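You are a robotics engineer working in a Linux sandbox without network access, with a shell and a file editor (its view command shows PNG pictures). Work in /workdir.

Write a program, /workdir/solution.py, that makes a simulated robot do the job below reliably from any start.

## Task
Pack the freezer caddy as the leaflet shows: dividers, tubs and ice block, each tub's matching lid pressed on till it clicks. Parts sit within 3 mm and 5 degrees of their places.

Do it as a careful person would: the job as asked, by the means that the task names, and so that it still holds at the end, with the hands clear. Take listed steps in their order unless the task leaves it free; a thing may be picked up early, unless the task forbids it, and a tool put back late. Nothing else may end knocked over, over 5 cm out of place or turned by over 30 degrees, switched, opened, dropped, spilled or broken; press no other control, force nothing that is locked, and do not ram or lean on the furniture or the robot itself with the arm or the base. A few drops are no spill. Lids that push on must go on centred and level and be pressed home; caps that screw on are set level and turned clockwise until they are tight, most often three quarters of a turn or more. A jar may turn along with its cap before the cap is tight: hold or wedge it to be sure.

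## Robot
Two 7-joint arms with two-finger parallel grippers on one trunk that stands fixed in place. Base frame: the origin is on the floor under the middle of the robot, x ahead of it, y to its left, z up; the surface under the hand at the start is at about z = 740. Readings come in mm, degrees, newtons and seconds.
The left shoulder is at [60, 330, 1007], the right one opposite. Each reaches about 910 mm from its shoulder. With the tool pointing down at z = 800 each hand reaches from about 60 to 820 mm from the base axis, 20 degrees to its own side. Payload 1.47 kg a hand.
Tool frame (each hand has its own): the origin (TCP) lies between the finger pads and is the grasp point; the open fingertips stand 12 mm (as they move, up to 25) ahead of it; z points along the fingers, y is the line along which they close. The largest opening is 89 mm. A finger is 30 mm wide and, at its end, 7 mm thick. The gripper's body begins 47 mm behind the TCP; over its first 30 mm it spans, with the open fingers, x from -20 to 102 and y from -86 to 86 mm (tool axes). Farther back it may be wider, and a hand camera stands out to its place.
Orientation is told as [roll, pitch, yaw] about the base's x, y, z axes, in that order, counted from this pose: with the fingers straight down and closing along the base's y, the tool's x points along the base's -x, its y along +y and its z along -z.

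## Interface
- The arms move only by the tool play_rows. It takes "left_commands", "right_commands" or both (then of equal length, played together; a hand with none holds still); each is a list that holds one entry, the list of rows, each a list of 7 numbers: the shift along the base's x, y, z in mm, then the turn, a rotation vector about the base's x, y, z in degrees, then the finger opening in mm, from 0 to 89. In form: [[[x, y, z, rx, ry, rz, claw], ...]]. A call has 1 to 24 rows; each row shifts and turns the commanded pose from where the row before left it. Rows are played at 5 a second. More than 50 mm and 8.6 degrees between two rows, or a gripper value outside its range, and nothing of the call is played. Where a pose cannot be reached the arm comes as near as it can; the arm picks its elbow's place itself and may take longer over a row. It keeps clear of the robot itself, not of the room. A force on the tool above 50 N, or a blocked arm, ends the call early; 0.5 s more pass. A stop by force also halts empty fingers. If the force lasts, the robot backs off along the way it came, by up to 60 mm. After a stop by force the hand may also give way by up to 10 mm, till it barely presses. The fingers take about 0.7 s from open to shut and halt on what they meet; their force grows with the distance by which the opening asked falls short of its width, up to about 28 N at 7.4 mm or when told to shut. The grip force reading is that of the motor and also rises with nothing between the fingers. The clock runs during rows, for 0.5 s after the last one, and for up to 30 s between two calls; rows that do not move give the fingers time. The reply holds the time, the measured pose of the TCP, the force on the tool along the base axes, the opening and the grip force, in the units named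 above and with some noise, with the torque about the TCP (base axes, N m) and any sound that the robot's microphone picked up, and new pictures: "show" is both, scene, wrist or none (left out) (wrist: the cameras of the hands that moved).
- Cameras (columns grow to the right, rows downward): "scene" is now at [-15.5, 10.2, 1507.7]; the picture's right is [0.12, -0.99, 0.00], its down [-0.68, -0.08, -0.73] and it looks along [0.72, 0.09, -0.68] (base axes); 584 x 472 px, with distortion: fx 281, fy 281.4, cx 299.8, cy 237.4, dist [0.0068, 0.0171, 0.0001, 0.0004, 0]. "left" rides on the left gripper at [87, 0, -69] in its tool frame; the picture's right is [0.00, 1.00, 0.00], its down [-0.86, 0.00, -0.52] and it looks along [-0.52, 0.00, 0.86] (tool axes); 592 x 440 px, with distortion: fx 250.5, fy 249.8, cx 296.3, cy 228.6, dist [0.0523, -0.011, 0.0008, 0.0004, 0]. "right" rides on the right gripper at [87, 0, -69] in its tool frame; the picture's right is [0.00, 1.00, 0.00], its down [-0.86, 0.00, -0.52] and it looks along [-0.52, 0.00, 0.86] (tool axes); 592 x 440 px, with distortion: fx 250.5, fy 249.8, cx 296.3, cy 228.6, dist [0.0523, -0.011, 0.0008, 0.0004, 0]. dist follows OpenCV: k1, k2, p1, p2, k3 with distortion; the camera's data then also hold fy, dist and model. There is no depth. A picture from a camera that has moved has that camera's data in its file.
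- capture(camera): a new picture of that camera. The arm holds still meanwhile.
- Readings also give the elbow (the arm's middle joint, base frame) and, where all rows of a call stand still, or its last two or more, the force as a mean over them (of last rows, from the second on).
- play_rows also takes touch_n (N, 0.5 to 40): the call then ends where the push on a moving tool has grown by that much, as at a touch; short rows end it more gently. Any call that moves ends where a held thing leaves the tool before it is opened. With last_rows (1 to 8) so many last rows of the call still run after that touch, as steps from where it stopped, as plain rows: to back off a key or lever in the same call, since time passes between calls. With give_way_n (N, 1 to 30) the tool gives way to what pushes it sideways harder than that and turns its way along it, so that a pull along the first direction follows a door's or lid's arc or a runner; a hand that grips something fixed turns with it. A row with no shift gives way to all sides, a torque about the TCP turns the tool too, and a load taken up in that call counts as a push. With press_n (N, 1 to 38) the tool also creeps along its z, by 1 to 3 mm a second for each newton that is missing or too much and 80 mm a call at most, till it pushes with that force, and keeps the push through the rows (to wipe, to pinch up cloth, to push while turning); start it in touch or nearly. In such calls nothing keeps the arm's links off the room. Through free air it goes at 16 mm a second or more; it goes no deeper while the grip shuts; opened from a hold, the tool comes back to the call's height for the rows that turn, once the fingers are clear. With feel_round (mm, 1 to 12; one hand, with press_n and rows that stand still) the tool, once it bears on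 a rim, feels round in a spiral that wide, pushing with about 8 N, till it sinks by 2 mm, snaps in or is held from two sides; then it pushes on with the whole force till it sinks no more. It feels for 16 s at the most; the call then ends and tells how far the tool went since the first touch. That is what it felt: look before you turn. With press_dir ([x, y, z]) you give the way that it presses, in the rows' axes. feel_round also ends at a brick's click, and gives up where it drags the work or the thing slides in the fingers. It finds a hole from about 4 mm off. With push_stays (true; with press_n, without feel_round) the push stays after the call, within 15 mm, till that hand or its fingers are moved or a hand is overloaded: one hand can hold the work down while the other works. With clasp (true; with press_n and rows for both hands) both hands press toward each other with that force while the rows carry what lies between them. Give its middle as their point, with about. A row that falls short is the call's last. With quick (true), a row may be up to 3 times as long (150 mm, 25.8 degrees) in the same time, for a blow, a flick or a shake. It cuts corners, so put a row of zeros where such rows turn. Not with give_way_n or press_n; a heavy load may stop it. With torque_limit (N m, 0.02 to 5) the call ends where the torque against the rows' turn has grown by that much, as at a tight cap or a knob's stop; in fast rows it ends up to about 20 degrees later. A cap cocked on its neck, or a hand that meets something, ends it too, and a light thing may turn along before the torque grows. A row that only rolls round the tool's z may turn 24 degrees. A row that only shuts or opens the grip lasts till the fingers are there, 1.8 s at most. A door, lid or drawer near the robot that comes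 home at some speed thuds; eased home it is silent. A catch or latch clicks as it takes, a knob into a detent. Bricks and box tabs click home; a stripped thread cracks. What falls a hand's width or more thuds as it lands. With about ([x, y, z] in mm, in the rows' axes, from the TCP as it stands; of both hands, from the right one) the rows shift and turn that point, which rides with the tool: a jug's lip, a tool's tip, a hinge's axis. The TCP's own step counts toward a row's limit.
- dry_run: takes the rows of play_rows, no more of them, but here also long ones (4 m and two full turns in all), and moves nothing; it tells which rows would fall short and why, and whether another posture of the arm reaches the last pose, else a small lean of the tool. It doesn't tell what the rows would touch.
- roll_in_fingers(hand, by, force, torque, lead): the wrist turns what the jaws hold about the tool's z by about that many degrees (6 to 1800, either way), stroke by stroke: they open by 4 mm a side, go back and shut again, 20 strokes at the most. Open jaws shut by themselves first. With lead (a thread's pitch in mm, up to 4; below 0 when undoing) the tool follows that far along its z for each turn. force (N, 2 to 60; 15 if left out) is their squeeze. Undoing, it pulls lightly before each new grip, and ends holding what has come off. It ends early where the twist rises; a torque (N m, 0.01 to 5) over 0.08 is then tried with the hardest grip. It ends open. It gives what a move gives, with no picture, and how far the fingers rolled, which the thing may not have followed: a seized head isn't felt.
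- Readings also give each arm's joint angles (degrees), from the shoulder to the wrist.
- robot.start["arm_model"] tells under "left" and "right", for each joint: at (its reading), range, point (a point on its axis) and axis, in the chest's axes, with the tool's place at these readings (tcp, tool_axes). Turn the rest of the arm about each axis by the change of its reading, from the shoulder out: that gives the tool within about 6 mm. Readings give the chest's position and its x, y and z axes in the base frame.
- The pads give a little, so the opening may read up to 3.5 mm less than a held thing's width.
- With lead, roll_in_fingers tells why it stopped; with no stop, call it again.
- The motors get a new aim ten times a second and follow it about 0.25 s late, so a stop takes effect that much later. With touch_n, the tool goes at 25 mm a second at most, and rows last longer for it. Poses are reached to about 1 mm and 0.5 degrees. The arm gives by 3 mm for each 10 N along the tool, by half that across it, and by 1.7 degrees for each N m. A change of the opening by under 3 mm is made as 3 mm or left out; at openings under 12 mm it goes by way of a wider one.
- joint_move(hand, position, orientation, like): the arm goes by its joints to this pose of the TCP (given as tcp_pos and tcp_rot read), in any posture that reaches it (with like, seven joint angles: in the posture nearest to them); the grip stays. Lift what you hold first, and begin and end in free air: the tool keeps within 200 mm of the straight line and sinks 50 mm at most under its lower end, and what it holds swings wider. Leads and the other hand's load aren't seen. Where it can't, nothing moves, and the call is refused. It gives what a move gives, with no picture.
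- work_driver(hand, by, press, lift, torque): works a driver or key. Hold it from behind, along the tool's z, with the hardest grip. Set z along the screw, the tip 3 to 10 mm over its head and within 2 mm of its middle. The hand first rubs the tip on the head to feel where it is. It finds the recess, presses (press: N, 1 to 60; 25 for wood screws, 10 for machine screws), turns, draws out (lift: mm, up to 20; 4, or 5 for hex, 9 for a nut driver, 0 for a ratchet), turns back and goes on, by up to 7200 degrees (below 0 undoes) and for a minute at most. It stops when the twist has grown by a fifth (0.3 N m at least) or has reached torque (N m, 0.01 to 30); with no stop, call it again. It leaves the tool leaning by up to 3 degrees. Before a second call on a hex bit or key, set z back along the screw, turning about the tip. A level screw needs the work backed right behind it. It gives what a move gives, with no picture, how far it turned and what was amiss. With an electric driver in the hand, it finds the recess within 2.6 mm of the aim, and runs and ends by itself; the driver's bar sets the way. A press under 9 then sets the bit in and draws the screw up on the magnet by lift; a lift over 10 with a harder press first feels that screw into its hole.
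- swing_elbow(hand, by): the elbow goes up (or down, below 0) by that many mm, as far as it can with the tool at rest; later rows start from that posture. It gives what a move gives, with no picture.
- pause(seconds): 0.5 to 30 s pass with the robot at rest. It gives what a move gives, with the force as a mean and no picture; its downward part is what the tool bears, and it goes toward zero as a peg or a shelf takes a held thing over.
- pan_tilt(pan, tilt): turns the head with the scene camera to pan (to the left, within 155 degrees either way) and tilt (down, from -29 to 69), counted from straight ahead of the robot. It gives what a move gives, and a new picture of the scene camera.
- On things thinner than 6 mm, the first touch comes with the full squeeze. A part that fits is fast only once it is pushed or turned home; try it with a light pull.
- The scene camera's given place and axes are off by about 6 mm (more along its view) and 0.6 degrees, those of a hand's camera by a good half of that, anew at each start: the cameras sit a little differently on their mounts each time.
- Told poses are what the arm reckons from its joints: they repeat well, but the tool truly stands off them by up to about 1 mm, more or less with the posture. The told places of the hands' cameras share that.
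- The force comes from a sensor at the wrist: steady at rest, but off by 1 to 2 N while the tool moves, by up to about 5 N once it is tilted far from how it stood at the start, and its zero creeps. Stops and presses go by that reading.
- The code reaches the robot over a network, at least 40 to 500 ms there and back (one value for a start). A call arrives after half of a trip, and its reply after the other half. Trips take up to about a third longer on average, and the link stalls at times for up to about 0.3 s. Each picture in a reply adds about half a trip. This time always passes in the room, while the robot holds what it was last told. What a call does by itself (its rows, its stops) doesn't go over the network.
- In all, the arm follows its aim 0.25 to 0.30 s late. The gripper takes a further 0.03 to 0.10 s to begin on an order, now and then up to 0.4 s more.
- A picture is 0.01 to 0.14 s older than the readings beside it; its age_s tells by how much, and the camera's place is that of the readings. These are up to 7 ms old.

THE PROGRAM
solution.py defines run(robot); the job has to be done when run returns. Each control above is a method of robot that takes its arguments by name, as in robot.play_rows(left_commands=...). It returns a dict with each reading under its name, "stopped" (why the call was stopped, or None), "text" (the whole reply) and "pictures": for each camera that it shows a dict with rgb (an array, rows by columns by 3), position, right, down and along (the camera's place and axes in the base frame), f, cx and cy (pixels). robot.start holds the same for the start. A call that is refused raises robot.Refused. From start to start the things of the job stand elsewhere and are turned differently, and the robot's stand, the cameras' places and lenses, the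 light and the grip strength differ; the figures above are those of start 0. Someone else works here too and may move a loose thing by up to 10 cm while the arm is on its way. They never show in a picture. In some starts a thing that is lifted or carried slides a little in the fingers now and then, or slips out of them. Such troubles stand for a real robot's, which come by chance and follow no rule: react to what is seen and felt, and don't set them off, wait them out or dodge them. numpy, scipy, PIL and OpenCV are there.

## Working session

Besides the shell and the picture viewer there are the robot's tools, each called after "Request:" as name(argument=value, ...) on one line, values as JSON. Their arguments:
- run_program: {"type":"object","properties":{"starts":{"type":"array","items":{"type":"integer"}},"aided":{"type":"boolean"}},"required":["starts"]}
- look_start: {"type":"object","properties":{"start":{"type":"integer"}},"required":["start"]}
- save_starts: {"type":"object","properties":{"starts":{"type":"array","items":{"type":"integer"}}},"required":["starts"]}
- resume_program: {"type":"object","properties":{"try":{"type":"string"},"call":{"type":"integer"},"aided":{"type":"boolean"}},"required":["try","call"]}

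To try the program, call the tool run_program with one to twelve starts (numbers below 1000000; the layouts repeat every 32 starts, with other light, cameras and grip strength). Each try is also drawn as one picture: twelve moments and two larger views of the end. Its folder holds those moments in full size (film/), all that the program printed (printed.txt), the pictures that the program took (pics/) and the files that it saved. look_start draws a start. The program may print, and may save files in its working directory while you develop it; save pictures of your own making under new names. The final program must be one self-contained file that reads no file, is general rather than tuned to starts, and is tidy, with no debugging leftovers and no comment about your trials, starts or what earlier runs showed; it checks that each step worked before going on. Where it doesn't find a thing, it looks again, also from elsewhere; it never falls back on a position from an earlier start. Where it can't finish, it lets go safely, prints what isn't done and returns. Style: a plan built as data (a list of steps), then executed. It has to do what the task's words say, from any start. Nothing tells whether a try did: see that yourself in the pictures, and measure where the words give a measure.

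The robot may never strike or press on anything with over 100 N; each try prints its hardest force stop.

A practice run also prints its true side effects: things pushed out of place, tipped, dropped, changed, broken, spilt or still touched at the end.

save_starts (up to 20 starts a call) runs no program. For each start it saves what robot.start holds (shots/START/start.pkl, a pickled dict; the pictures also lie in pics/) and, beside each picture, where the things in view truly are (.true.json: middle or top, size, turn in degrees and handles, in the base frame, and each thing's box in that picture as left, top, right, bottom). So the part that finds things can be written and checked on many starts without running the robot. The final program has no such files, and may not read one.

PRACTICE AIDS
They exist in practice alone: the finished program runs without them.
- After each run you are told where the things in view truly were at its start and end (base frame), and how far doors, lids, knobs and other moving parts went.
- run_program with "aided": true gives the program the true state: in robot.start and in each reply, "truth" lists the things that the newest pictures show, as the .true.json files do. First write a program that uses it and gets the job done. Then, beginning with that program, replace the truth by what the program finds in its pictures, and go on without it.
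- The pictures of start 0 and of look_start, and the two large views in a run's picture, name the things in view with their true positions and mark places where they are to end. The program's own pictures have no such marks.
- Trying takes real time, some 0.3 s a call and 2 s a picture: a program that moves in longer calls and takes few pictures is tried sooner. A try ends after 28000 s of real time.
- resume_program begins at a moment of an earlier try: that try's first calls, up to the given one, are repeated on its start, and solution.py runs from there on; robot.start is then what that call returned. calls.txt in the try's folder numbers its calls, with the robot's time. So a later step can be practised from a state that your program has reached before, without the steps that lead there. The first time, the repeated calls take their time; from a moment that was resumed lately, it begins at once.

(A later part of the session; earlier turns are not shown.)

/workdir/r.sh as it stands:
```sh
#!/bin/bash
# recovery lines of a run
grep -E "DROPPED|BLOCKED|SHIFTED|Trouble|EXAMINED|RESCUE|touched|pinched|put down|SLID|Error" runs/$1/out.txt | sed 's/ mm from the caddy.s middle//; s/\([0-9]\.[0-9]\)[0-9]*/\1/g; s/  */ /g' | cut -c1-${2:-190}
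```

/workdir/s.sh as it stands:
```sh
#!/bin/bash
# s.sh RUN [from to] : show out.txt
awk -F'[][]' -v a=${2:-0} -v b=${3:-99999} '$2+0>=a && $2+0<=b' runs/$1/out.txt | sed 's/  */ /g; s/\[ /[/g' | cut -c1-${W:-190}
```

Request:
run_program(starts=[112,113,114,115,116,117,118,119,120,121,122,123], aided=true)

```text
start 112: the program ran to its end; ended at 1133 s after 603 calls; force stops 0; side effects: none; picture: runs/025_start112/film.png
truly, at the start (base frame, mm): freezer caddy middle [553.0, 2.0, 758.0], turned -87.0 degrees; long divider middle [794.0, -14.0, 762.0], turned -91.0 degrees; short divider middle [723.0, 66.0, 762.0], turned -91.0 degrees; short divider middle [720.0, -90.0, 762.0], turned -91.0 degrees; short divider middle [756.0, -91.0, 762.0], turned -91.0 degrees; frozen tomato tub middle [723.0, 305.0, 772.0], turned -79.0 degrees; frozen tomato tub middle [561.0, 396.0, 772.0], turned -91.0 degrees; frozen tomato tub middle [746.0, 212.0, 772.0], turned -91.0 degrees; frozen broth tub middle [626.0, 313.0, 772.0], turned -4.0 degrees; frozen spinach tub middle [653.0, 213.0, 772.0], turned -91.0 degrees; frozen spinach tub middle [747.0, 394.0, 772.0], turned -91.0 degrees; frozen broth tub middle [661.0, 385.0, 772.0], turned -168.0 degrees; ice block middle [572.0, 234.0, 776.0], turned -84.0 degrees; tub lid middle [539.0, -428.0, 750.0], turned -92.0 degrees; tub lid middle [640.0, -250.0, 750.0], turned -92.0 degrees; tub lid middle [748.0, -289.0, 750.0], turned -127.0 degrees
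truly, at the end (base frame, mm): freezer caddy middle [555.0, 3.0, 758.0], turned -87.0 degrees; long divider middle [555.0, 2.0, 762.0], turned -87.0 degrees; short divider middle [555.0, 2.0, 762.0], turned 3.0 degrees; short divider middle [551.0, 72.0, 762.0], turned -177.0 degrees; short divider middle [559.0, -67.0, 762.0], turned -177.0 degrees; frozen tomato tub middle [588.0, 38.0, 772.0], turned 170.0 degrees; frozen tomato tub middle [593.0, -31.0, 772.0], turned 152.0 degrees; frozen tomato tub middle [585.0, 108.0, 772.0], turned -112.0 degrees; frozen broth tub middle [277.0, -4.0, 765.0], turned 62.0 degrees; frozen spinach tub middle [515.0, 106.0, 772.0], turned -116.0 degrees; frozen spinach tub middle [518.0, 35.0, 772.0], turned -131.0 degrees; frozen broth tub middle [594.0, -101.0, 772.0], turned 65.0 degrees; ice block middle [572.0, 234.0, 776.0], turned -84.0 degrees; tub lid middle [593.0, -31.0, 798.0], turned -79.0 degrees; tub lid middle [588.0, 38.0, 798.0], turned -104.0 degrees; tub lid middle [585.0, 108.0, 798.0], turned -84.0 degrees
6 troubles; [601] Stopped: the broth tub at 35, -35 mm from the caddy's middle did not succeed

start 113: the program ran to its end; ended at 1333 s after 764 calls; force stops 0; side effects: none; picture: runs/025_start113/film.png
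truly, at the start (base frame, mm): freezer caddy middle [522.0, 104.0, 758.0], turned -87.0 degrees; long divider middle [746.0, 100.0, 762.0], turned -90.0 degrees; short divider middle [674.0, 178.0, 762.0], turned -90.0 degrees; short divider middle [674.0, 22.0, 762.0], turned -90.0 degrees; short divider middle [710.0, 22.0, 762.0], turned -90.0 degrees; frozen tomato tub middle [604.0, 408.0, 772.0], turned -89.0 degrees; frozen tomato tub middle [506.0, 508.0, 772.0], turned -165.0 degrees; frozen tomato tub middle [708.0, 383.0, 772.0], turned -104.0 degrees; frozen broth tub middle [513.0, 418.0, 772.0], turned -165.0 degrees; frozen spinach tub middle [606.0, 317.0, 772.0], turned -89.0 degrees; frozen spinach tub middle [712.0, 500.0, 772.0], turned -108.0 degrees; frozen broth tub middle [603.0, 499.0, 772.0], turned -89.0 degrees; ice block middle [513.0, 316.0, 776.0], turned -89.0 degrees; tub lid middle [517.0, -263.0, 750.0], turned -11.0 degrees; tub lid middle [582.0, -157.0, 750.0], turned -80.0 degrees; tub lid middle [602.0, -248.0, 750.0], turned 4.0 degrees
truly, at the end (base frame, mm): freezer caddy middle [524.0, 102.0, 758.0], turned -86.0 degrees; long divider middle [524.0, 102.0, 762.0], turned -86.0 degrees; short divider middle [524.0, 102.0, 762.0], turned 4.0 degrees; short divider middle [519.0, 172.0, 762.0], turned 4.0 degrees; short divider middle [528.0, 32.0, 762.0], turned 4.0 degrees; frozen tomato tub middle [555.0, 139.0, 772.0], turned 149.0 degrees; frozen tomato tub middle [560.0, 69.0, 772.0], turned 134.0 degrees; frozen tomato tub middle [552.0, 208.0, 772.0], turned -130.0 degrees; frozen broth tub middle [490.0, 65.0, 772.0], turned 154.0 degrees; frozen spinach tub middle [486.0, 135.0, 772.0], turned -120.0 degrees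; frozen spinach tub middle [481.0, 203.0, 772.0], turned -170.0 degrees; frozen broth tub middle [565.0, -1.0, 772.0], turned 143.0 degrees; ice block middle [496.0, -6.0, 776.0], turned -87.0 degrees; tub lid middle [560.0, 69.0, 798.0], turned 33.0 degrees; tub lid middle [552.0, 208.0, 798.0], turned -66.0 degrees; tub lid middle [555.0, 139.0, 798.0], turned -35.0 degrees
5 troubles; [764] The caddy is packed.

start 114: the program ran to its end; ended at 1651 s after 790 calls; force stops 0; side effects: none; picture: runs/025_start114/film.png
truly, at the start (base frame, mm): freezer caddy middle [571.0, -9.0, 758.0], turned -101.0 degrees; long divider middle [782.0, -9.0, 762.0], turned -91.0 degrees; short divider middle [712.0, 71.0, 762.0], turned -91.0 degrees; short divider middle [708.0, -85.0, 762.0], turned -91.0 degrees; short divider middle [744.0, -86.0, 762.0], turned -91.0 degrees; frozen tomato tub middle [694.0, 299.0, 772.0], turned 106.0 degrees; frozen tomato tub middle [564.0, 398.0, 772.0], turned -88.0 degrees; frozen tomato tub middle [755.0, 221.0, 772.0], turned -88.0 degrees; frozen broth tub middle [543.0, 311.0, 772.0], turned 108.0 degrees; frozen spinach tub middle [662.0, 219.0, 772.0], turned -88.0 degrees; frozen spinach tub middle [750.0, 403.0, 772.0], turned -88.0 degrees; frozen broth tub middle [655.0, 380.0, 772.0], turned 30.0 degrees; ice block middle [569.0, 216.0, 776.0], turned -88.0 degrees; tub lid middle [529.0, -423.0, 750.0], turned -91.0 degrees; tub lid middle [625.0, -242.0, 750.0], turned -91.0 degrees; tub lid middle [723.0, -238.0, 750.0], turned 103.0 degrees
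truly, at the end (base frame, mm): freezer caddy middle [574.0, -9.0, 758.0], turned -101.0 degrees; long divider middle [574.0, -9.0, 762.0], turned -101.0 degrees; short divider middle [587.0, 60.0, 762.0], turned -11.0 degrees; short divider middle [574.0, -9.0, 762.0], turned 169.0 degrees; short divider middle [560.0, -77.0, 762.0], turned 169.0 degrees; frozen tomato tub middle [628.0, 88.0, 772.0], turned 65.0 degrees; frozen tomato tub middle [601.0, -50.0, 772.0], turned 135.0 degrees; frozen tomato tub middle [615.0, 20.0, 772.0], turned -107.0 degrees; frozen broth tub middle [532.0, -37.0, 772.0], turned 61.0 degrees; frozen spinach tub middle [560.0, 100.0, 772.0], turned -130.0 degrees; frozen spinach tub middle [547.0, 32.0, 772.0], turned -140.0 degrees; frozen broth tub middle [588.0, -119.0, 772.0], turned -101.0 degrees; ice block middle [520.0, -105.0, 776.0], turned 79.0 degrees; tub lid middle [616.0, 20.0, 799.0], turned -97.0 degrees; tub lid middle [628.0, 88.0, 798.0], turned -173.0 degrees; tub lid middle [601.0, -50.0, 798.0], turned 121.0 degrees
5 troubles; [790] The caddy is packed.

start 115: the program ran to its end; ended at 1473 s after 746 calls; force stops 0; side effects: none; picture: runs/025_start115/film.png
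truly, at the start (base frame, mm): freezer caddy middle [523.0, 11.0, 758.0], turned 173.0 degrees; long divider middle [791.0, 4.0, 762.0], turned -92.0 degrees; short divider middle [721.0, 84.0, 762.0], turned -92.0 degrees; short divider middle [716.0, -72.0, 762.0], turned -92.0 degrees; short divider middle [752.0, -73.0, 762.0], turned -92.0 degrees; frozen tomato tub middle [696.0, 346.0, 772.0], turned -120.0 degrees; frozen tomato tub middle [567.0, 429.0, 772.0], turned -92.0 degrees; frozen tomato tub middle [746.0, 240.0, 772.0], turned -92.0 degrees; frozen broth tub middle [579.0, 349.0, 772.0], turned 70.0 degrees; frozen spinach tub middle [653.0, 243.0, 772.0], turned -92.0 degrees; frozen spinach tub middle [753.0, 422.0, 772.0], turned -92.0 degrees; frozen broth tub middle [678.0, 441.0, 772.0], turned -33.0 degrees; ice block middle [576.0, 256.0, 776.0], turned -55.0 degrees; tub lid middle [549.0, -408.0, 750.0], turned -91.0 degrees; tub lid middle [645.0, -228.0, 750.0], turned -91.0 degrees; tub lid middle [755.0, -230.0, 750.0], turned -62.0 degrees
truly, at the end (base frame, mm): freezer caddy middle [524.0, 12.0, 758.0], turned 173.0 degrees; long divider middle [524.0, 12.0, 762.0], turned 172.0 degrees; short divider middle [524.0, 12.0, 762.0], turned -98.0 degrees; short divider middle [455.0, 21.0, 762.0], turned -97.0 degrees; short divider middle [594.0, 3.0, 762.0], turned -97.0 degrees; frozen tomato tub middle [425.0, 61.0, 772.0], turned -169.0 degrees; frozen tomato tub middle [564.0, 42.0, 772.0], turned -138.0 degrees; frozen tomato tub middle [494.0, 52.0, 772.0], turned -120.0 degrees; frozen broth tub middle [554.0, -28.0, 772.0], turned 14.0 degrees; frozen spinach tub middle [415.0, -9.0, 772.0], turned -49.0 degrees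; frozen spinach tub middle [485.0, -19.0, 772.0], turned -150.0 degrees; frozen broth tub middle [633.0, 34.0, 772.0], turned -100.0 degrees; ice block middle [625.0, -37.0, 776.0], turned -97.0 degrees; tub lid middle [494.0, 52.0, 798.0], turned -37.0 degrees; tub lid middle [425.0, 61.0, 798.0], turned -118.0 degrees; tub lid middle [564.0, 42.0, 798.0], turned -59.0 degrees
4 troubles; [746] The caddy is packed.

start 116: the program ran to its end; ended at 1115 s after 646 calls; force stops 0; side effects: none; picture: runs/025_start116/film.png
truly, at the start (base frame, mm): freezer caddy middle [612.0, 9.0, 758.0], turned -92.0 degrees; long divider middle [796.0, 0.0, 762.0], turned -90.0 degrees; short divider middle [724.0, 78.0, 762.0], turned -90.0 degrees; short divider middle [724.0, -78.0, 762.0], turned -90.0 degrees; short divider middle [760.0, -78.0, 762.0], turned -90.0 degrees; frozen tomato tub middle [657.0, 325.0, 772.0], turned -87.0 degrees; frozen tomato tub middle [559.0, 410.0, 772.0], turned -87.0 degrees; frozen tomato tub middle [750.0, 343.0, 772.0], turned 108.0 degrees; frozen broth tub middle [541.0, 328.0, 772.0], turned -9.0 degrees; frozen spinach tub middle [663.0, 234.0, 772.0], turned -87.0 degrees; frozen spinach tub middle [745.0, 421.0, 772.0], turned -87.0 degrees; frozen broth tub middle [652.0, 416.0, 772.0], turned -87.0 degrees; ice block middle [570.0, 228.0, 776.0], turned -87.0 degrees; tub lid middle [577.0, -436.0, 750.0], turned -74.0 degrees; tub lid middle [625.0, -300.0, 750.0], turned -114.0 degrees; tub lid middle [725.0, -318.0, 750.0], turned -83.0 degrees
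truly, at the end (base frame, mm): freezer caddy middle [614.0, 10.0, 758.0], turned -92.0 degrees; long divider middle [614.0, 10.0, 762.0], turned -92.0 degrees; short divider middle [616.0, 79.0, 762.0], turned -2.0 degrees; short divider middle [614.0, 10.0, 762.0], turned 178.0 degrees; short divider middle [611.0, -60.0, 762.0], turned 178.0 degrees; frozen tomato tub middle [647.0, -27.0, 772.0], turned -171.0 degrees; frozen tomato tub middle [652.0, 114.0, 772.0], turned -124.0 degrees; frozen broth tub middle [577.0, -24.0, 772.0], turned -46.0 degrees; frozen spinach tub middle [582.0, 114.0, 772.0], turned -118.0 degrees; frozen spinach tub middle [580.0, 46.0, 772.0], turned -125.0 degrees; frozen broth tub middle [645.0, -97.0, 772.0], turned -102.0 degrees; ice block middle [576.0, -94.0, 776.0], turned -2.0 degrees; tub lid middle [647.0, -27.0, 798.0], turned 55.0 degrees; tub lid middle [649.0, 43.0, 798.0], turned -71.0 degrees; tub lid middle [652.0, 113.0, 799.0], turned -45.0 degrees; tub lid middle [577.0, -24.0, 798.0], turned 65.0 degrees
3 troubles; [646] The caddy is packed.

start 117: the program ran to its end; ended at 1591 s after 909 calls; force stops 0; side effects: none; picture: runs/025_start117/film.png
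truly, at the start (base frame, mm): freezer caddy middle [530.0, 89.0, 758.0], turned 27.0 degrees; long divider middle [796.0, 100.0, 762.0], turned -90.0 degrees; short divider middle [724.0, 178.0, 762.0], turned -90.0 degrees; short divider middle [724.0, 22.0, 762.0], turned -90.0 degrees; short divider middle [760.0, 22.0, 762.0], turned -90.0 degrees; frozen tomato tub middle [654.0, 430.0, 772.0], turned -90.0 degrees; frozen tomato tub middle [564.0, 538.0, 772.0], turned -69.0 degrees; frozen tomato tub middle [761.0, 360.0, 772.0], turned -20.0 degrees; frozen broth tub middle [547.0, 420.0, 772.0], turned 37.0 degrees; frozen spinach tub middle [653.0, 339.0, 772.0], turned -90.0 degrees; frozen spinach tub middle [771.0, 471.0, 772.0], turned -42.0 degrees; frozen broth tub middle [682.0, 534.0, 772.0], turned 115.0 degrees; ice block middle [560.0, 340.0, 776.0], turned -90.0 degrees; tub lid middle [553.0, -335.0, 750.0], turned -88.0 degrees; tub lid middle [640.0, -151.0, 750.0], turned -88.0 degrees; tub lid middle [749.0, -203.0, 750.0], turned 62.0 degrees
truly, at the end (base frame, mm): freezer caddy middle [531.0, 88.0, 758.0], turned 27.0 degrees; long divider middle [531.0, 88.0, 762.0], turned 27.0 degrees; short divider middle [594.0, 119.0, 762.0], turned -63.0 degrees; short divider middle [531.0, 87.0, 762.0], turned -63.0 degrees; short divider middle [469.0, 56.0, 762.0], turned -63.0 degrees; frozen tomato tub middle [640.0, 102.0, 772.0], turned 160.0 degrees; frozen tomato tub middle [516.0, 41.0, 772.0], turned -112.0 degrees; frozen tomato tub middle [577.0, 71.0, 772.0], turned 31.0 degrees; frozen broth tub middle [483.0, 104.0, 772.0], turned 10.0 degrees; frozen spinach tub middle [609.0, 165.0, 772.0], turned 166.0 degrees;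 frozen spinach tub middle [548.0, 136.0, 772.0], turned -173.0 degrees; frozen broth tub middle [452.0, 8.0, 772.0], turned 165.0 degrees; ice block middle [422.0, 71.0, 776.0], turned -152.0 degrees; tub lid middle [516.0, 41.0, 798.0], turned -164.0 degrees; tub lid middle [577.0, 71.0, 798.0], turned -127.0 degrees; tub lid middle [640.0, 102.0, 798.0], turned 95.0 degrees
7 troubles; [909] The caddy is packed.

start 118: the program ran to its end; ended at 1314 s after 716 calls; force stops 0; side effects: none; picture: runs/025_start118/film.png
truly, at the start (base frame, mm): freezer caddy middle [546.0, 106.0, 758.0], turned -89.0 degrees; long divider middle [743.0, 115.0, 762.0], turned -89.0 degrees; short divider middle [670.0, 192.0, 762.0], turned -89.0 degrees; short divider middle [672.0, 36.0, 762.0], turned -89.0 degrees; short divider middle [708.0, 36.0, 762.0], turned -89.0 degrees; frozen tomato tub middle [696.0, 425.0, 772.0], turned 111.0 degrees; frozen tomato tub middle [514.0, 508.0, 772.0], turned -87.0 degrees; frozen tomato tub middle [724.0, 323.0, 772.0], turned -83.0 degrees; frozen broth tub middle [519.0, 418.0, 772.0], turned -87.0 degrees; frozen spinach tub middle [614.0, 384.0, 772.0], turned -153.0 degrees; frozen spinach tub middle [723.0, 516.0, 772.0], turned -58.0 degrees; frozen broth tub middle [607.0, 514.0, 772.0], turned -87.0 degrees; ice block middle [524.0, 327.0, 776.0], turned -87.0 degrees; tub lid middle [489.0, -305.0, 750.0], turned -95.0 degrees; tub lid middle [595.0, -196.0, 750.0], turned -173.0 degrees; tub lid middle [683.0, -232.0, 750.0], turned -95.0 degrees
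truly, at the end (base frame, mm): freezer caddy middle [549.0, 105.0, 758.0], turned -89.0 degrees; long divider middle [549.0, 105.0, 762.0], turned -89.0 degrees; short divider middle [551.0, 35.0, 762.0], turned 1.0 degrees; short divider middle [547.0, 175.0, 762.0], turned 1.0 degrees; short divider middle [549.0, 105.0, 762.0], turned 2.0 degrees; frozen tomato tub middle [584.0, 139.0, 772.0], turned -12.0 degrees; frozen tomato tub middle [585.0, 71.0, 772.0], turned -18.0 degrees; frozen tomato tub middle [582.0, 211.0, 772.0], turned -116.0 degrees; frozen broth tub middle [588.0, 2.0, 772.0], turned 150.0 degrees; frozen spinach tub middle [511.0, 208.0, 772.0], turned 164.0 degrees; frozen spinach tub middle [514.0, 139.0, 772.0], turned -107.0 degrees; frozen broth tub middle [514.0, 70.0, 772.0], turned -141.0 degrees; ice block middle [517.0, -2.0, 776.0], turned -178.0 degrees; tub lid middle [585.0, 71.0, 798.0], turned -69.0 degrees; tub lid middle [582.0, 211.0, 798.0], turned 178.0 degrees; tub lid middle [584.0, 139.0, 798.0], turned -53.0 degrees
3 troubles; [716] The caddy is packed.

start 119: the program ran to its end; ended at 977 s after 627 calls; force stops 0; side effects: none; picture: runs/025_start119/film.png
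truly, at the start (base frame, mm): freezer caddy middle [535.0, -41.0, 758.0], turned 3.0 degrees; long divider middle [796.0, 0.0, 762.0], turned -90.0 degrees; short divider middle [724.0, 78.0, 762.0], turned -90.0 degrees; short divider middle [724.0, -78.0, 762.0], turned -90.0 degrees; short divider middle [760.0, -78.0, 762.0], turned -90.0 degrees; frozen tomato tub middle [660.0, 326.0, 772.0], turned -86.0 degrees; frozen tomato tub middle [537.0, 417.0, 772.0], turned -154.0 degrees; frozen tomato tub middle [759.0, 336.0, 772.0], turned -160.0 degrees; frozen broth tub middle [571.0, 308.0, 772.0], turned -88.0 degrees; frozen spinach tub middle [728.0, 228.0, 772.0], turned -81.0 degrees; frozen spinach tub middle [747.0, 423.0, 772.0], turned -86.0 degrees; frozen broth tub middle [655.0, 417.0, 772.0], turned -86.0 degrees; ice block middle [573.0, 229.0, 776.0], turned -86.0 degrees; tub lid middle [536.0, -433.0, 750.0], turned -92.0 degrees; tub lid middle [688.0, -257.0, 750.0], turned 27.0 degrees; tub lid middle [717.0, -389.0, 750.0], turned 7.0 degrees
truly, at the end (base frame, mm): freezer caddy middle [537.0, -40.0, 758.0], turned 3.0 degrees; long divider middle [537.0, -40.0, 762.0], turned 3.0 degrees; short divider middle [607.0, -36.0, 762.0], turned -87.0 degrees; short divider middle [537.0, -40.0, 762.0], turned -87.0 degrees; short divider middle [467.0, -44.0, 762.0], turned -87.0 degrees; frozen tomato tub middle [573.0, -73.0, 772.0], turned -46.0 degrees; frozen tomato tub middle [504.0, -78.0, 772.0], turned -138.0 degrees; frozen tomato tub middle [643.0, -69.0, 772.0], turned -126.0 degrees; frozen broth tub middle [500.0, -8.0, 772.0], turned -103.0 degrees; frozen spinach tub middle [640.0, -1.0, 772.0], turned 162.0 degrees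; frozen spinach tub middle [570.0, -3.0, 772.0], turned -140.0 degrees; frozen broth tub middle [434.0, -82.0, 772.0], turned -54.0 degrees; ice block middle [431.0, -12.0, 776.0], turned -87.0 degrees; tub lid middle [504.0, -78.0, 798.0], turned -160.0 degrees; tub lid middle [573.0, -73.0, 798.0], turned -5.0 degrees; tub lid middle [643.0, -69.0, 798.0], turned 35.0 degrees
2 troubles; [627] The caddy is packed.

start 120: the program ran to its end; ended at 1536 s after 785 calls; force stops 0; side effects: none; picture: runs/025_start120/film.png
truly, at the start (base frame, mm): freezer caddy middle [480.0, 39.0, 758.0], turned 0.0 degrees; long divider middle [730.0, 112.0, 762.0], turned -89.0 degrees; short divider middle [656.0, 188.0, 762.0], turned -89.0 degrees; short divider middle [660.0, 32.0, 762.0], turned -89.0 degrees; short divider middle [696.0, 33.0, 762.0], turned -89.0 degrees; frozen tomato tub middle [617.0, 364.0, 772.0], turned 81.0 degrees; frozen tomato tub middle [525.0, 502.0, 772.0], turned 129.0 degrees; frozen tomato tub middle [722.0, 330.0, 772.0], turned 115.0 degrees; frozen broth tub middle [528.0, 425.0, 772.0], turned -89.0 degrees; frozen spinach tub middle [701.0, 440.0, 772.0], turned -127.0 degrees; frozen spinach tub middle [712.0, 520.0, 772.0], turned -89.0 degrees; frozen broth tub middle [619.0, 518.0, 772.0], turned -89.0 degrees; ice block middle [530.0, 334.0, 776.0], turned -89.0 degrees; tub lid middle [599.0, -139.0, 750.0], turned -39.0 degrees; tub lid middle [709.0, -153.0, 750.0], turned -80.0 degrees; tub lid middle [693.0, -275.0, 750.0], turned 85.0 degrees
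truly, at the end (base frame, mm): freezer caddy middle [481.0, 40.0, 758.0], turned 0.0 degrees; long divider middle [481.0, 39.0, 762.0], turned 0.0 degrees; short divider middle [411.0, 40.0, 762.0], turned -90.0 degrees; short divider middle [551.0, 39.0, 762.0], turned -90.0 degrees; short divider middle [481.0, 39.0, 762.0], turned -90.0 degrees; frozen tomato tub middle [516.0, 4.0, 772.0], turned 114.0 degrees; frozen tomato tub middle [447.0, 3.0, 772.0], turned 127.0 degrees; frozen tomato tub middle [586.0, 5.0, 772.0], turned 150.0 degrees; frozen broth tub middle [374.0, 5.0, 772.0], turned -61.0 degrees; frozen spinach tub middle [517.0, 76.0, 772.0], turned -23.0 degrees; frozen spinach tub middle [587.0, 75.0, 772.0], turned 127.0 degrees; frozen broth tub middle [446.0, 75.0, 772.0], turned -11.0 degrees; ice block middle [377.0, 74.0, 776.0], turned -90.0 degrees; tub lid middle [516.0, 4.0, 798.0], turned -79.0 degrees; tub lid middle [447.0, 3.0, 798.0], turned -121.0 degrees; tub lid middle [586.0, 5.0, 798.0], turned 109.0 degrees
4 troubles; [785] The caddy is packed.

start 121: the program ran to its end; ended at 1329 s after 636 calls; force stops 0; side effects: none; picture: runs/025_start121/film.png
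truly, at the start (base frame, mm): freezer caddy middle [541.0, -57.0, 758.0], turned -93.0 degrees; long divider middle [737.0, -55.0, 762.0], turned -91.0 degrees; short divider middle [667.0, 24.0, 762.0], turned -91.0 degrees; short divider middle [664.0, -131.0, 762.0], turned -91.0 degrees; short divider middle [700.0, -132.0, 762.0], turned -91.0 degrees; frozen tomato tub middle [607.0, 256.0, 772.0], turned -91.0 degrees; frozen tomato tub middle [515.0, 348.0, 772.0], turned -91.0 degrees; frozen tomato tub middle [691.0, 230.0, 772.0], turned 101.0 degrees; frozen broth tub middle [514.0, 257.0, 772.0], turned -91.0 degrees; frozen spinach tub middle [605.0, 165.0, 772.0], turned -91.0 degrees; frozen spinach tub middle [701.0, 345.0, 772.0], turned -91.0 degrees; frozen broth tub middle [602.0, 363.0, 772.0], turned 10.0 degrees; ice block middle [512.0, 166.0, 776.0], turned -91.0 degrees; tub lid middle [492.0, -488.0, 750.0], turned -3.0 degrees; tub lid middle [721.0, -302.0, 750.0], turned 154.0 degrees; tub lid middle [679.0, -447.0, 750.0], turned 168.0 degrees
truly, at the end (base frame, mm): freezer caddy middle [543.0, -57.0, 758.0], turned -93.0 degrees; long divider middle [543.0, -57.0, 762.0], turned -93.0 degrees; short divider middle [547.0, 13.0, 762.0], turned -3.0 degrees; short divider middle [539.0, -126.0, 762.0], turned 177.0 degrees; short divider middle [543.0, -57.0, 762.0], turned 177.0 degrees; frozen tomato tub middle [574.0, -88.0, 772.0], turned -157.0 degrees; frozen tomato tub middle [581.0, -25.0, 772.0], turned 149.0 degrees; frozen tomato tub middle [583.0, 44.0, 772.0], turned 73.0 degrees; frozen broth tub middle [514.0, 257.0, 772.0], turned -91.0 degrees; frozen spinach tub middle [605.0, 153.0, 772.0], turned -89.0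 degrees; frozen spinach tub middle [701.0, 345.0, 772.0], turned -91.0 degrees; frozen broth tub middle [572.0, -164.0, 772.0], turned -88.0 degrees; ice block middle [512.0, 166.0, 776.0], turned -91.0 degrees; tub lid middle [361.0, 1.0, 746.0], turned -123.0 degrees; tub lid middle [581.0, -25.0, 798.0], turned -166.0 degrees; tub lid middle [583.0, 44.0, 798.0], turned -140.0 degrees
5 troubles; [634] Stopped: the red lid at 35, 35 mm from the caddy's middle did not succeed

start 122: the program ran to its end; ended at 1503 s after 828 calls; force stops 0; side effects: none; picture: runs/025_start122/film.png
truly, at the start (base frame, mm): freezer caddy middle [523.0, -5.0, 758.0], turned 93.0 degrees; long divider middle [787.0, 1.0, 762.0], turned -87.0 degrees; short divider middle [711.0, 76.0, 762.0], turned -87.0 degrees; short divider middle [719.0, -80.0, 762.0], turned -87.0 degrees; short divider middle [755.0, -78.0, 762.0], turned -87.0 degrees; frozen tomato tub middle [663.0, 331.0, 772.0], turned -93.0 degrees; frozen tomato tub middle [575.0, 426.0, 772.0], turned -93.0 degrees; frozen tomato tub middle [757.0, 261.0, 772.0], turned -38.0 degrees; frozen broth tub middle [571.0, 335.0, 772.0], turned -93.0 degrees; frozen spinach tub middle [670.0, 254.0, 772.0], turned -102.0 degrees; frozen spinach tub middle [781.0, 351.0, 772.0], turned -28.0 degrees; frozen broth tub middle [668.0, 421.0, 772.0], turned -93.0 degrees; ice block middle [564.0, 256.0, 776.0], turned -68.0 degrees; tub lid middle [567.0, -403.0, 750.0], turned -90.0 degrees; tub lid middle [660.0, -221.0, 750.0], turned -90.0 degrees; tub lid middle [755.0, -258.0, 750.0], turned 53.0 degrees
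truly, at the end (base frame, mm): freezer caddy middle [528.0, -6.0, 758.0], turned 93.0 degrees; long divider middle [528.0, -6.0, 762.0], turned -87.0 degrees; short divider middle [528.0, -6.0, 762.0], turned 3.0 degrees; short divider middle [525.0, 64.0, 762.0], turned -177.0 degrees; short divider middle [531.0, -76.0, 762.0], turned -177.0 degrees; frozen tomato tub middle [566.0, -39.0, 772.0], turned -173.0 degrees; frozen tomato tub middle [559.0, 100.0, 772.0], turned -135.0 degrees; frozen tomato tub middle [562.0, 30.0, 772.0], turned -81.0 degrees; frozen broth tub middle [494.0, -43.0, 772.0], turned -100.0 degrees; frozen spinach tub middle [487.0, 96.0, 772.0], turned -135.0 degrees; frozen spinach tub middle [491.0, 27.0, 772.0], turned -77.0 degrees; frozen broth tub middle [567.0, -110.0, 772.0], turned 132.0 degrees; ice block middle [498.0, -112.0, 776.0], turned -87.0 degrees; tub lid middle [566.0, -39.0, 798.0], turned 33.0 degrees; tub lid middle [559.0, 100.0, 798.0], turned -113.0 degrees; tub lid middle [562.0, 30.0, 798.0], turned 95.0 degrees
7 troubles; [828] The caddy is packed.

start 123: the program ran to its end; ended at 1315 s after 678 calls; force stops 0; side effects: none; picture: runs/025_start123/film.png
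truly, at the start (base frame, mm): freezer caddy middle [482.0, 4.0, 758.0], turned 14.0 degrees; long divider middle [746.0, 0.0, 762.0], turned -90.0 degrees; short divider middle [674.0, 78.0, 762.0], turned -90.0 degrees; short divider middle [674.0, -78.0, 762.0], turned -90.0 degrees; short divider middle [710.0, -78.0, 762.0], turned -90.0 degrees; frozen tomato tub middle [601.0, 333.0, 772.0], turned -95.0 degrees; frozen tomato tub middle [516.0, 432.0, 772.0], turned -95.0 degrees; frozen tomato tub middle [713.0, 285.0, 772.0], turned -102.0 degrees; frozen broth tub middle [508.0, 341.0, 772.0], turned -95.0 degrees; frozen spinach tub middle [640.0, 262.0, 772.0], turned 175.0 degrees; frozen spinach tub middle [719.0, 384.0, 772.0], turned 64.0 degrees; frozen broth tub middle [608.0, 424.0, 772.0], turned -95.0 degrees; ice block middle [501.0, 250.0, 776.0], turned -95.0 degrees; tub lid middle [524.0, -396.0, 750.0], turned -89.0 degrees; tub lid middle [679.0, -210.0, 750.0], turned 73.0 degrees; tub lid middle [709.0, -303.0, 750.0], turned -89.0 degrees
truly, at the end (base frame, mm): freezer caddy middle [484.0, 3.0, 758.0], turned 14.0 degrees; long divider middle [484.0, 4.0, 762.0], turned 14.0 degrees; short divider middle [552.0, 20.0, 762.0], turned -76.0 degrees; short divider middle [416.0, -13.0, 762.0], turned -76.0 degrees; short divider middle [484.0, 3.0, 762.0], turned -76.0 degrees; frozen tomato tub middle [525.0, -23.0, 772.0], turned -56.0 degrees; frozen tomato tub middle [459.0, -38.0, 772.0], turned -71.0 degrees; frozen tomato tub middle [594.0, -7.0, 772.0], turned 150.0 degrees; frozen broth tub middle [441.0, 28.0, 772.0], turned -131.0 degrees; frozen spinach tub middle [511.0, 47.0, 772.0], turned 149.0 degrees; frozen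 broth tub middle [390.0, -55.0, 772.0], turned -51.0 degrees; ice block middle [374.0, 14.0, 776.0], turned -167.0 degrees; tub lid middle [459.0, -38.0, 798.0], turned -157.0 degrees; tub lid middle [525.0, -23.0, 798.0], turned 68.0 degrees; tub lid middle [594.0, -7.0, 798.0], turned -61.0 degrees; tub lid middle [441.0, 28.0, 798.0], turned 0.0 degrees
3 troubles; [678] The caddy is packed.
```

```bash
cd /workdir; ./r.sh 025_start112 170; echo; ./r.sh 025_start121 170
```

```text
[199] DROPPED left after the lift [724.6 302.8 881.2]
[199] Trouble with the tomato tub at -35, 35: dropped
[227] EXAMINED tomato tub [723.8 301.9 772. ] 0 True [([724.0, 303.0, 772.0], 0)]
[416] DROPPED left after the lift [746.8 393. 881. ]
[416] Trouble with the spinach tub at -35, -35: dropped
[444] EXAMINED spinach tub [747.5 392.1 772. ] 0 True [([748.0, 393.0, 772.0], 0)]
[470] DROPPED left at 0.3 [531.6 104. 880.2]
[470] Trouble with the broth tub at 35, -35: the left arm was stopped in row 1 (left hand): the held thing left the tool
[499] EXAMINED broth tub [776.0 225.0 771.5] 78 False [([775.0, 226.0, 772.0], 77)]
[499] RESCUE broth tub left [ 0. 12.8 16. ] 50 10 [ 4.9 11.7 0. ] -173.1 [-0. 0. 63.7] 4.5 2.7
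[503] pinched left 50 50.1 [-0.3 -0.5 -0.2] [-0.7 -0.8 0.8]
[510] pinched right 54 53.1 [-0.6 -0.2 0.1] [-0.3 -0.7 2.1 ]
[516] put down [360. 0. 740.] [ 1.5 1.2 -5.6] [-0.7 -0.1 0.1]
[528] EXAMINED broth tub [363.6 0.3 768. ] 0 True [([364.0, 1.0, 768.0], 0)]
[537] Trouble with the broth tub at 35, -35: the left arm was stopped in row 6 (left hand): the held thing left the tool; the commanded pose is now the measured one
[564] EXAMINED broth tub [ 690.9 -562.1 958.4] 71 False []
[564] RESCUE broth tub right [ 3.2 12.0 19.3] 50 10 [10.3 4.5 0. ] 162.8 [-1.1 -4.4 63.1] 4.5 2.9
[569] Trouble with the broth tub at 35, -35: the right fingers shut to 34 mm instead of 50 mm
[596] EXAMINED broth tub [ 694.1 -562.8 952.6] 32 False []
[596] RESCUE broth tub right [ 5.9 -1.5 56.5] 54 10 [-12.7 -0.5 0. ] 110.3
[601] Trouble with the broth tub at 35, -35: the right fingers shut to 38 mm instead of 54 mm

[213] DROPPED left at 0.1 [610.2 152.5 881.7]
[213] Trouble with the tomato tub at 35, 35: the left arm was stopped in row 1 (left hand): the held thing left the tool
[241] EXAMINED tomato tub [606.3 212.7 772. ] 0 True [([607.0, 214.0, 772.0], 0)]
[252] EXAMINED spinach tub [604.0 152.6 772. ] 0 True [([605.0, 153.0, 772.0], 0)]
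[360] DROPPED right at 0.6 [ 528.1 -226.5 845.6]
[360] Trouble with the red lid at 35, 35: the right arm was stopped in row 1 (right hand): the held thing left the tool
[387] EXAMINED red lid [ 524.9 -248.5 754.1] 17 False [([524.0, -249.0, 755.0], 18)]
[387] RESCUE red lid right [-0. 0. 25.8] 60 1.2 [ 3.9 16.2 0. ] 100.0
[391] pinched right 60 60.0 [-0.2 0.6 1. ] [-0.3 0.0 0.2]
[396] put down [360. 0. 740.] [ 0. 0.1 -0.6] [ 0. -0.2 0.7]
[408] EXAMINED red lid [359.8 -0.3 746. ] 0 True [([360.0, 1.0, 746.0], 0)]
[413] Trouble with the red lid at 35, 35: the red lid is not where it was
[443] EXAMINED red lid [272.8 -14.4 746. ] 0 True [([272.0, -15.0, 746.0], 0)]
[470] Trouble with the red lid at 35, 35: the red lid does not go into its place
[473] put down [360. -0. 740.] [ 0.0 0.1 -0.1] [0. 0.4 1. ]
[503] EXAMINED red lid [359.6 1.1 746. ] 0 True [([360.0, 2.0, 746.0], 0)]
[505] RESCUE red lid right [ 0. 0. 22.5] 60 4.5 [0. 0. 0.] -128.4
[509] pinched right 60 60.0 [-1.3 0.5 2.2] [-0.0 -0.1 1.2]
[513] put down [360. 0. 740.] [-0.3 0.4 -0.1] [-0.8 0.3 0.1]
[525] EXAMINED red lid [359.8 0.3 746. ] 0 True [([360.0, 1.0, 746.0], 0)]
[527] RESCUE red lid right [ 0. 0. 22.5] 60 4.5 [0. 0. 0.] -138.6
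[531] pinched right 60 60.0 [-1.1 -0.9 3.3] [0.3 0.1 1.3]
[535] put down [360. 0. 740.] [ 0.3 -0.4 0.1] [-1. -0.3 0.9]
[547] EXAMINED red lid [360.5 -0.5 746. ] 0 True [([361.0, 0.0, 746.0], 0)]
[549] RESCUE red lid right [-0. -0. 22.5] 60 4.5 [-0. 0. 0.] -135.6
[553] pinched right 60 60.0 [0. 0.1 1.9] [-0.1 0.0 1.3]
[557] put down [360. 0. 740.] [-0.5 -0. 0. ] [-0.5 0.4 0.1]
[569] EXAMINED red lid [359.8 -0.3 746. ] 0 True [([360.0, 1.0, 746.0], 0)]
[571] RESCUE red lid right [ 0. 0. 22.5] 60 4.5 [ 0. -0. 0.] -126.8
[575] pinched right 60 58.8 [-2.1 0.2 3.6] [0.8 0.4 1.2]
[579] put down [360. 0. 740.] [ 0.3 0.2 -0.1] [-0.9 0.2 0.9]
[591] EXAMINED red lid [359.9 -0.3 746. ] 0 True [([361.0, 1.0, 746.0], 0)]
[593] RESCUE red lid right [ 0. 0. 22.5] 60 4.5 [0. 0. 0.] -135.6
[597] pinched right 60 58.8 [-1.7 -0.6 2.9] [ 1.0 -0.3 0.9]
[601] put down [360. 0. 740.] [ 0.1 0.1 -0.2] [-0.9 0. 0.6]
[613] EXAMINED red lid [359.7 -0.8 746. ] 0 True [([360.0, 0.0, 746.0], 0)]
[615] RESCUE red lid right [-0. -0. 22.5] 60 4.5 [0. 0. 0.] -135.7
[619] pinched right 60 58.8 [-1.1 0.2 2.6] [0.5 0.1 1.2]
[623] put down [360. -0. 740.] [0.8 0.6 0. ] [-0.9 0.4 -0.2]
[634] EXAMINED red lid [361.6 1.6 746. ] 0 True [([361.0, 1.0, 746.0], 0)]
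[634] Trouble with the red lid at 35, 35: a part does not stay upright
```

```bash
cd /workdir && ./s.sh 025_start121 408 474 | cut -c1-180; echo; ./s.sh 025_start112 516 600 | cut -c1-160
```

```text
[408] sighting red lid [360. 0. 744.] 0.79
[408] sighting red lid [280. -16. 854.] 0.14
[408] sighting red lid [436. -4. 854.] 0.14
[408] silhouette 0.89 0.48 [359.25 -0.25 744.6 ] 171
[408] outline [-1.42 0.56 -0.92 2.89 7.29 0. ] 1.00 261 4
[408] marks [-1.04 8. ]
[408] level [359.87 -0.36 739.67] 1.00 261
[408] EXAMINED red lid [359.87 -0.36 746. ] 0 True [([360.0, 1.0, 746.0], 0)]
[408] take left cost 0.0 at [359.87 -0.36 740. ] tilt [0. 0. 0.] 131.31823030251664
[410] spot [0.27 -0.31 -1.2 0. ] 1.0 69
[413] spot [0. 0. 0. 0.] 0.0 0
[413] Trouble with the red lid at 35, 35 mm from the caddy's middle: the red lid is not where it was
[415] elbow left [-47.0, 468.1, 1248.0] [-51.9, 327.9, 1283.0] [-0.1 0. -0.3] None
[432] sighting red lid [294. -20. 744.] 0.20
[432] sighting red lid [354. -100. 814.] 0.12
[442] elbow right [-38.8, -290.9, 1284.9] [-28.8, -305.1, 1289.9] [-0.1 0.2 -0.1] None
[443] sighting red lid [274. -16. 744.] 0.77
[443] sighting red lid [270. 56. 854.] 0.14
[443] sighting red lid [310. -80. 854.] 0.11
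[443] silhouette 0.91 0.49 [272.43 -14.53 744.51] 8
[443] outline [-0.25 0.14 0.69 4.8 5.89 0. ] 1.00 261 4
[443] marks [8. -1.12]
[443] level [272.86 -14.41 739.25] 1.00 262
[443] EXAMINED red lid [272.86 -14.41 746. ] 0 True [([272.0, -15.0, 746.0], 0)]
[443] survey [543.26 -56.33 740. ] -93.24701952427706 9 3 []
[444] take left cost 0.1 at [272.86 -14.41 740. ] tilt [0. 0. 0.] 119.55962118720255
[446] spot [-1.87 0.34 -1.01 0. ] 1.0 69
[449] spot [-0.31 -0.58 -0.06 0. ] 0.98 63
[450] gripped 58.8 27.4 [0.2 0.3 0.2] [0.49 -0.06 0.42]
[454] in hand [-0.33 1.14 0.18 0. 0. 0.01] 0.82 40 slid [0.46 1.3 -0.85 0. -1.35 -0.01] 0.84 [0.7 0.92]
[454] caddy [1.09 -0.95 -0.52 0.02] 0.83 167 [0.12 0.06 0.05]
[454] tub [-0.36 0.27 -1.47] 0.92 59
[456] in hand [-0.5 -0.04 0.46 0. 0. 0.01] 0.85 40 slid [0.18 -0.07 -0.52 0. -1.84 0. ] 0.85 [0.61 0.84]
[457] lowered [-0.41 -0.19 6.2 ] [0.06 -0.08 -0.15] [0.3 0.1 0. ]
[460] in hand [0.13 -0.16 0.38 0. 0. -0.03] 0.83 40 slid [0.59 -0.07 -0.23 0. -0.94 -0.01] 0.83 [0.76 0.98]
[460] caddy [0. 0.22 -0.49 0.01] 0.83 170 [0.12 0.06 0.05]
[460] tub [-2.7 -1.29 -1.45] 0.94 59
[462] in hand [0.08 0.32 0.36 0. 0. -0.01] 0.81 39 slid [0.69 0.34 -0.53 0. -1.53 -0.01] 0.84 [0.62 0.85]
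[463] lowered [0.23 -0.44 5.6 ] [-0.22 -0.04 -0. ] [0.2 0.8 0.7]
[466] in hand [0.28 -0.62 0.24 0. 0. 0. ] 0.85 40 slid [0.84 -0.52 -0.48 0. -0.97 -0.02] 0.83 [0.76 0.98]
[466] caddy [-0.14 -0.06 -0.55 0. ] 0.81 161 [0.12 0.06 0.05]
[466] tub [-4.08 -1.96 -1.32] 0.91 58
[468] in hand [-0.4 0.57 0.47 0. 0. 0.03] 0.85 40 slid [0.23 0.55 -0.46 0. -1.74 0. ] 0.85 [0.63 0.85]
[469] lowered [0.59 -0.66 5.31] [-0.3 -0.1 0.03] [0.1 0.6 0. ]
[470] Trouble with the red lid at 35, 35 mm from the caddy's middle: the red lid does not go into its place
[473] put down [360. -0. 740.] [0.04 0.15 -0.19] [0. 0.4 1. ]

[516] put down [360. 0. 740.] [1.5 1.2 -5.62] [-0.7 -0.1 0.1]
[528] sighting broth tub [364. 0. 784.] 0.73
[528] silhouette 0.61 0.31 [363.42 0.16 780.44] 108
[528] outline [-2.51 3.57 -10.72 -0.16 -0.75 0. ] 0.87 204 4
[528] level [363.67 0.33 740.17] 0.85 199
[528] EXAMINED broth tub [363.67 0.33 768. ] 0 True [([364.0, 1.0, 768.0], 0)]
[528] take left cost 1.8 at [363.67 0.33 740. ] tilt [0. 0. 0.] 135.0010147349908
[530] spot [-0.55 0.45 -1.11 0. ] 0.91 58
[533] spot [0.12 -0.62 0.94 0. ] 0.93 52
[534] gripped 53.7 27.7 [-1.3 -0.6 -0.4] [0.78 0.22 0.38]
[537] Trouble with the broth tub at 35, -35 mm from the caddy's middle: the left arm was stopped in row 6 (left hand): the held thing left the tool; the command
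[555] sighting broth tub [754. -488. 854.] 0.47
[555] sighting broth tub [474. -496. 744.] 0.42
[555] sighting broth tub [366. -496. 744.] 0.40
[564] sighting broth tub [794. -508. 754.] 0.39
[564] sighting broth tub [754. -568. 854.] 0.35
[564] sighting broth tub [674. -540. 814.] 0.25
[564] silhouette 0.84 1.01 [686.33 -561.05 956.84] 71
[564] outline [-8.97 11.42 5.01 24.58 3.53 0. ] 0.04 3 0
[564] EXAMINED broth tub [690.91 -562.18 958.49] 71 False []
[564] survey [555.45 2.98 740. ] -86.88615951190575 5 2 []
[564] rescue costs [3.75 4.04 4.75 4.01 4.88 4.15 4.57 5.33]
[564] RESCUE broth tub right [3.22 12.01 19.33] 50 10 [10.37 4.55 0. ] 162.8891720673201 [-1.19 -4.43 63.12] 4.5 2.9
[569] Trouble with the broth tub at 35, -35 mm from the caddy's middle: the right fingers shut to 34 mm instead of 50 mm
[587] sighting broth tub [750. -488. 854.] 0.47
[587] sighting broth tub [478. -496. 744.] 0.43
[587] sighting broth tub [370. -496. 744.] 0.40
[596] sighting broth tub [826. -508. 754.] 0.40
[596] sighting broth tub [766. -548. 854.] 0.38
[596] sighting broth tub [694. -568. 844.] 0.28
[596] silhouette 0.85 1.07 [695.87 -564.81 948.44] 32
[596] outline [3.67 5.37 27.89 -24.71 -31.39 0. ] 0.00 0 0
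[596] EXAMINED broth tub [694.12 -562.84 952.69] 32 False []
[596] survey [555.31 3.07 740. ] -86.9020246538701 5 2 []
[596] rescue costs [0.41 0.56 0.57 0.61 0.62 0.62 0.75 0.75]
[596] RESCUE broth tub right [5.9 -1.58 56.58] 54 10 [-12.75 -0.57 0. ] 110.31645609962725
```

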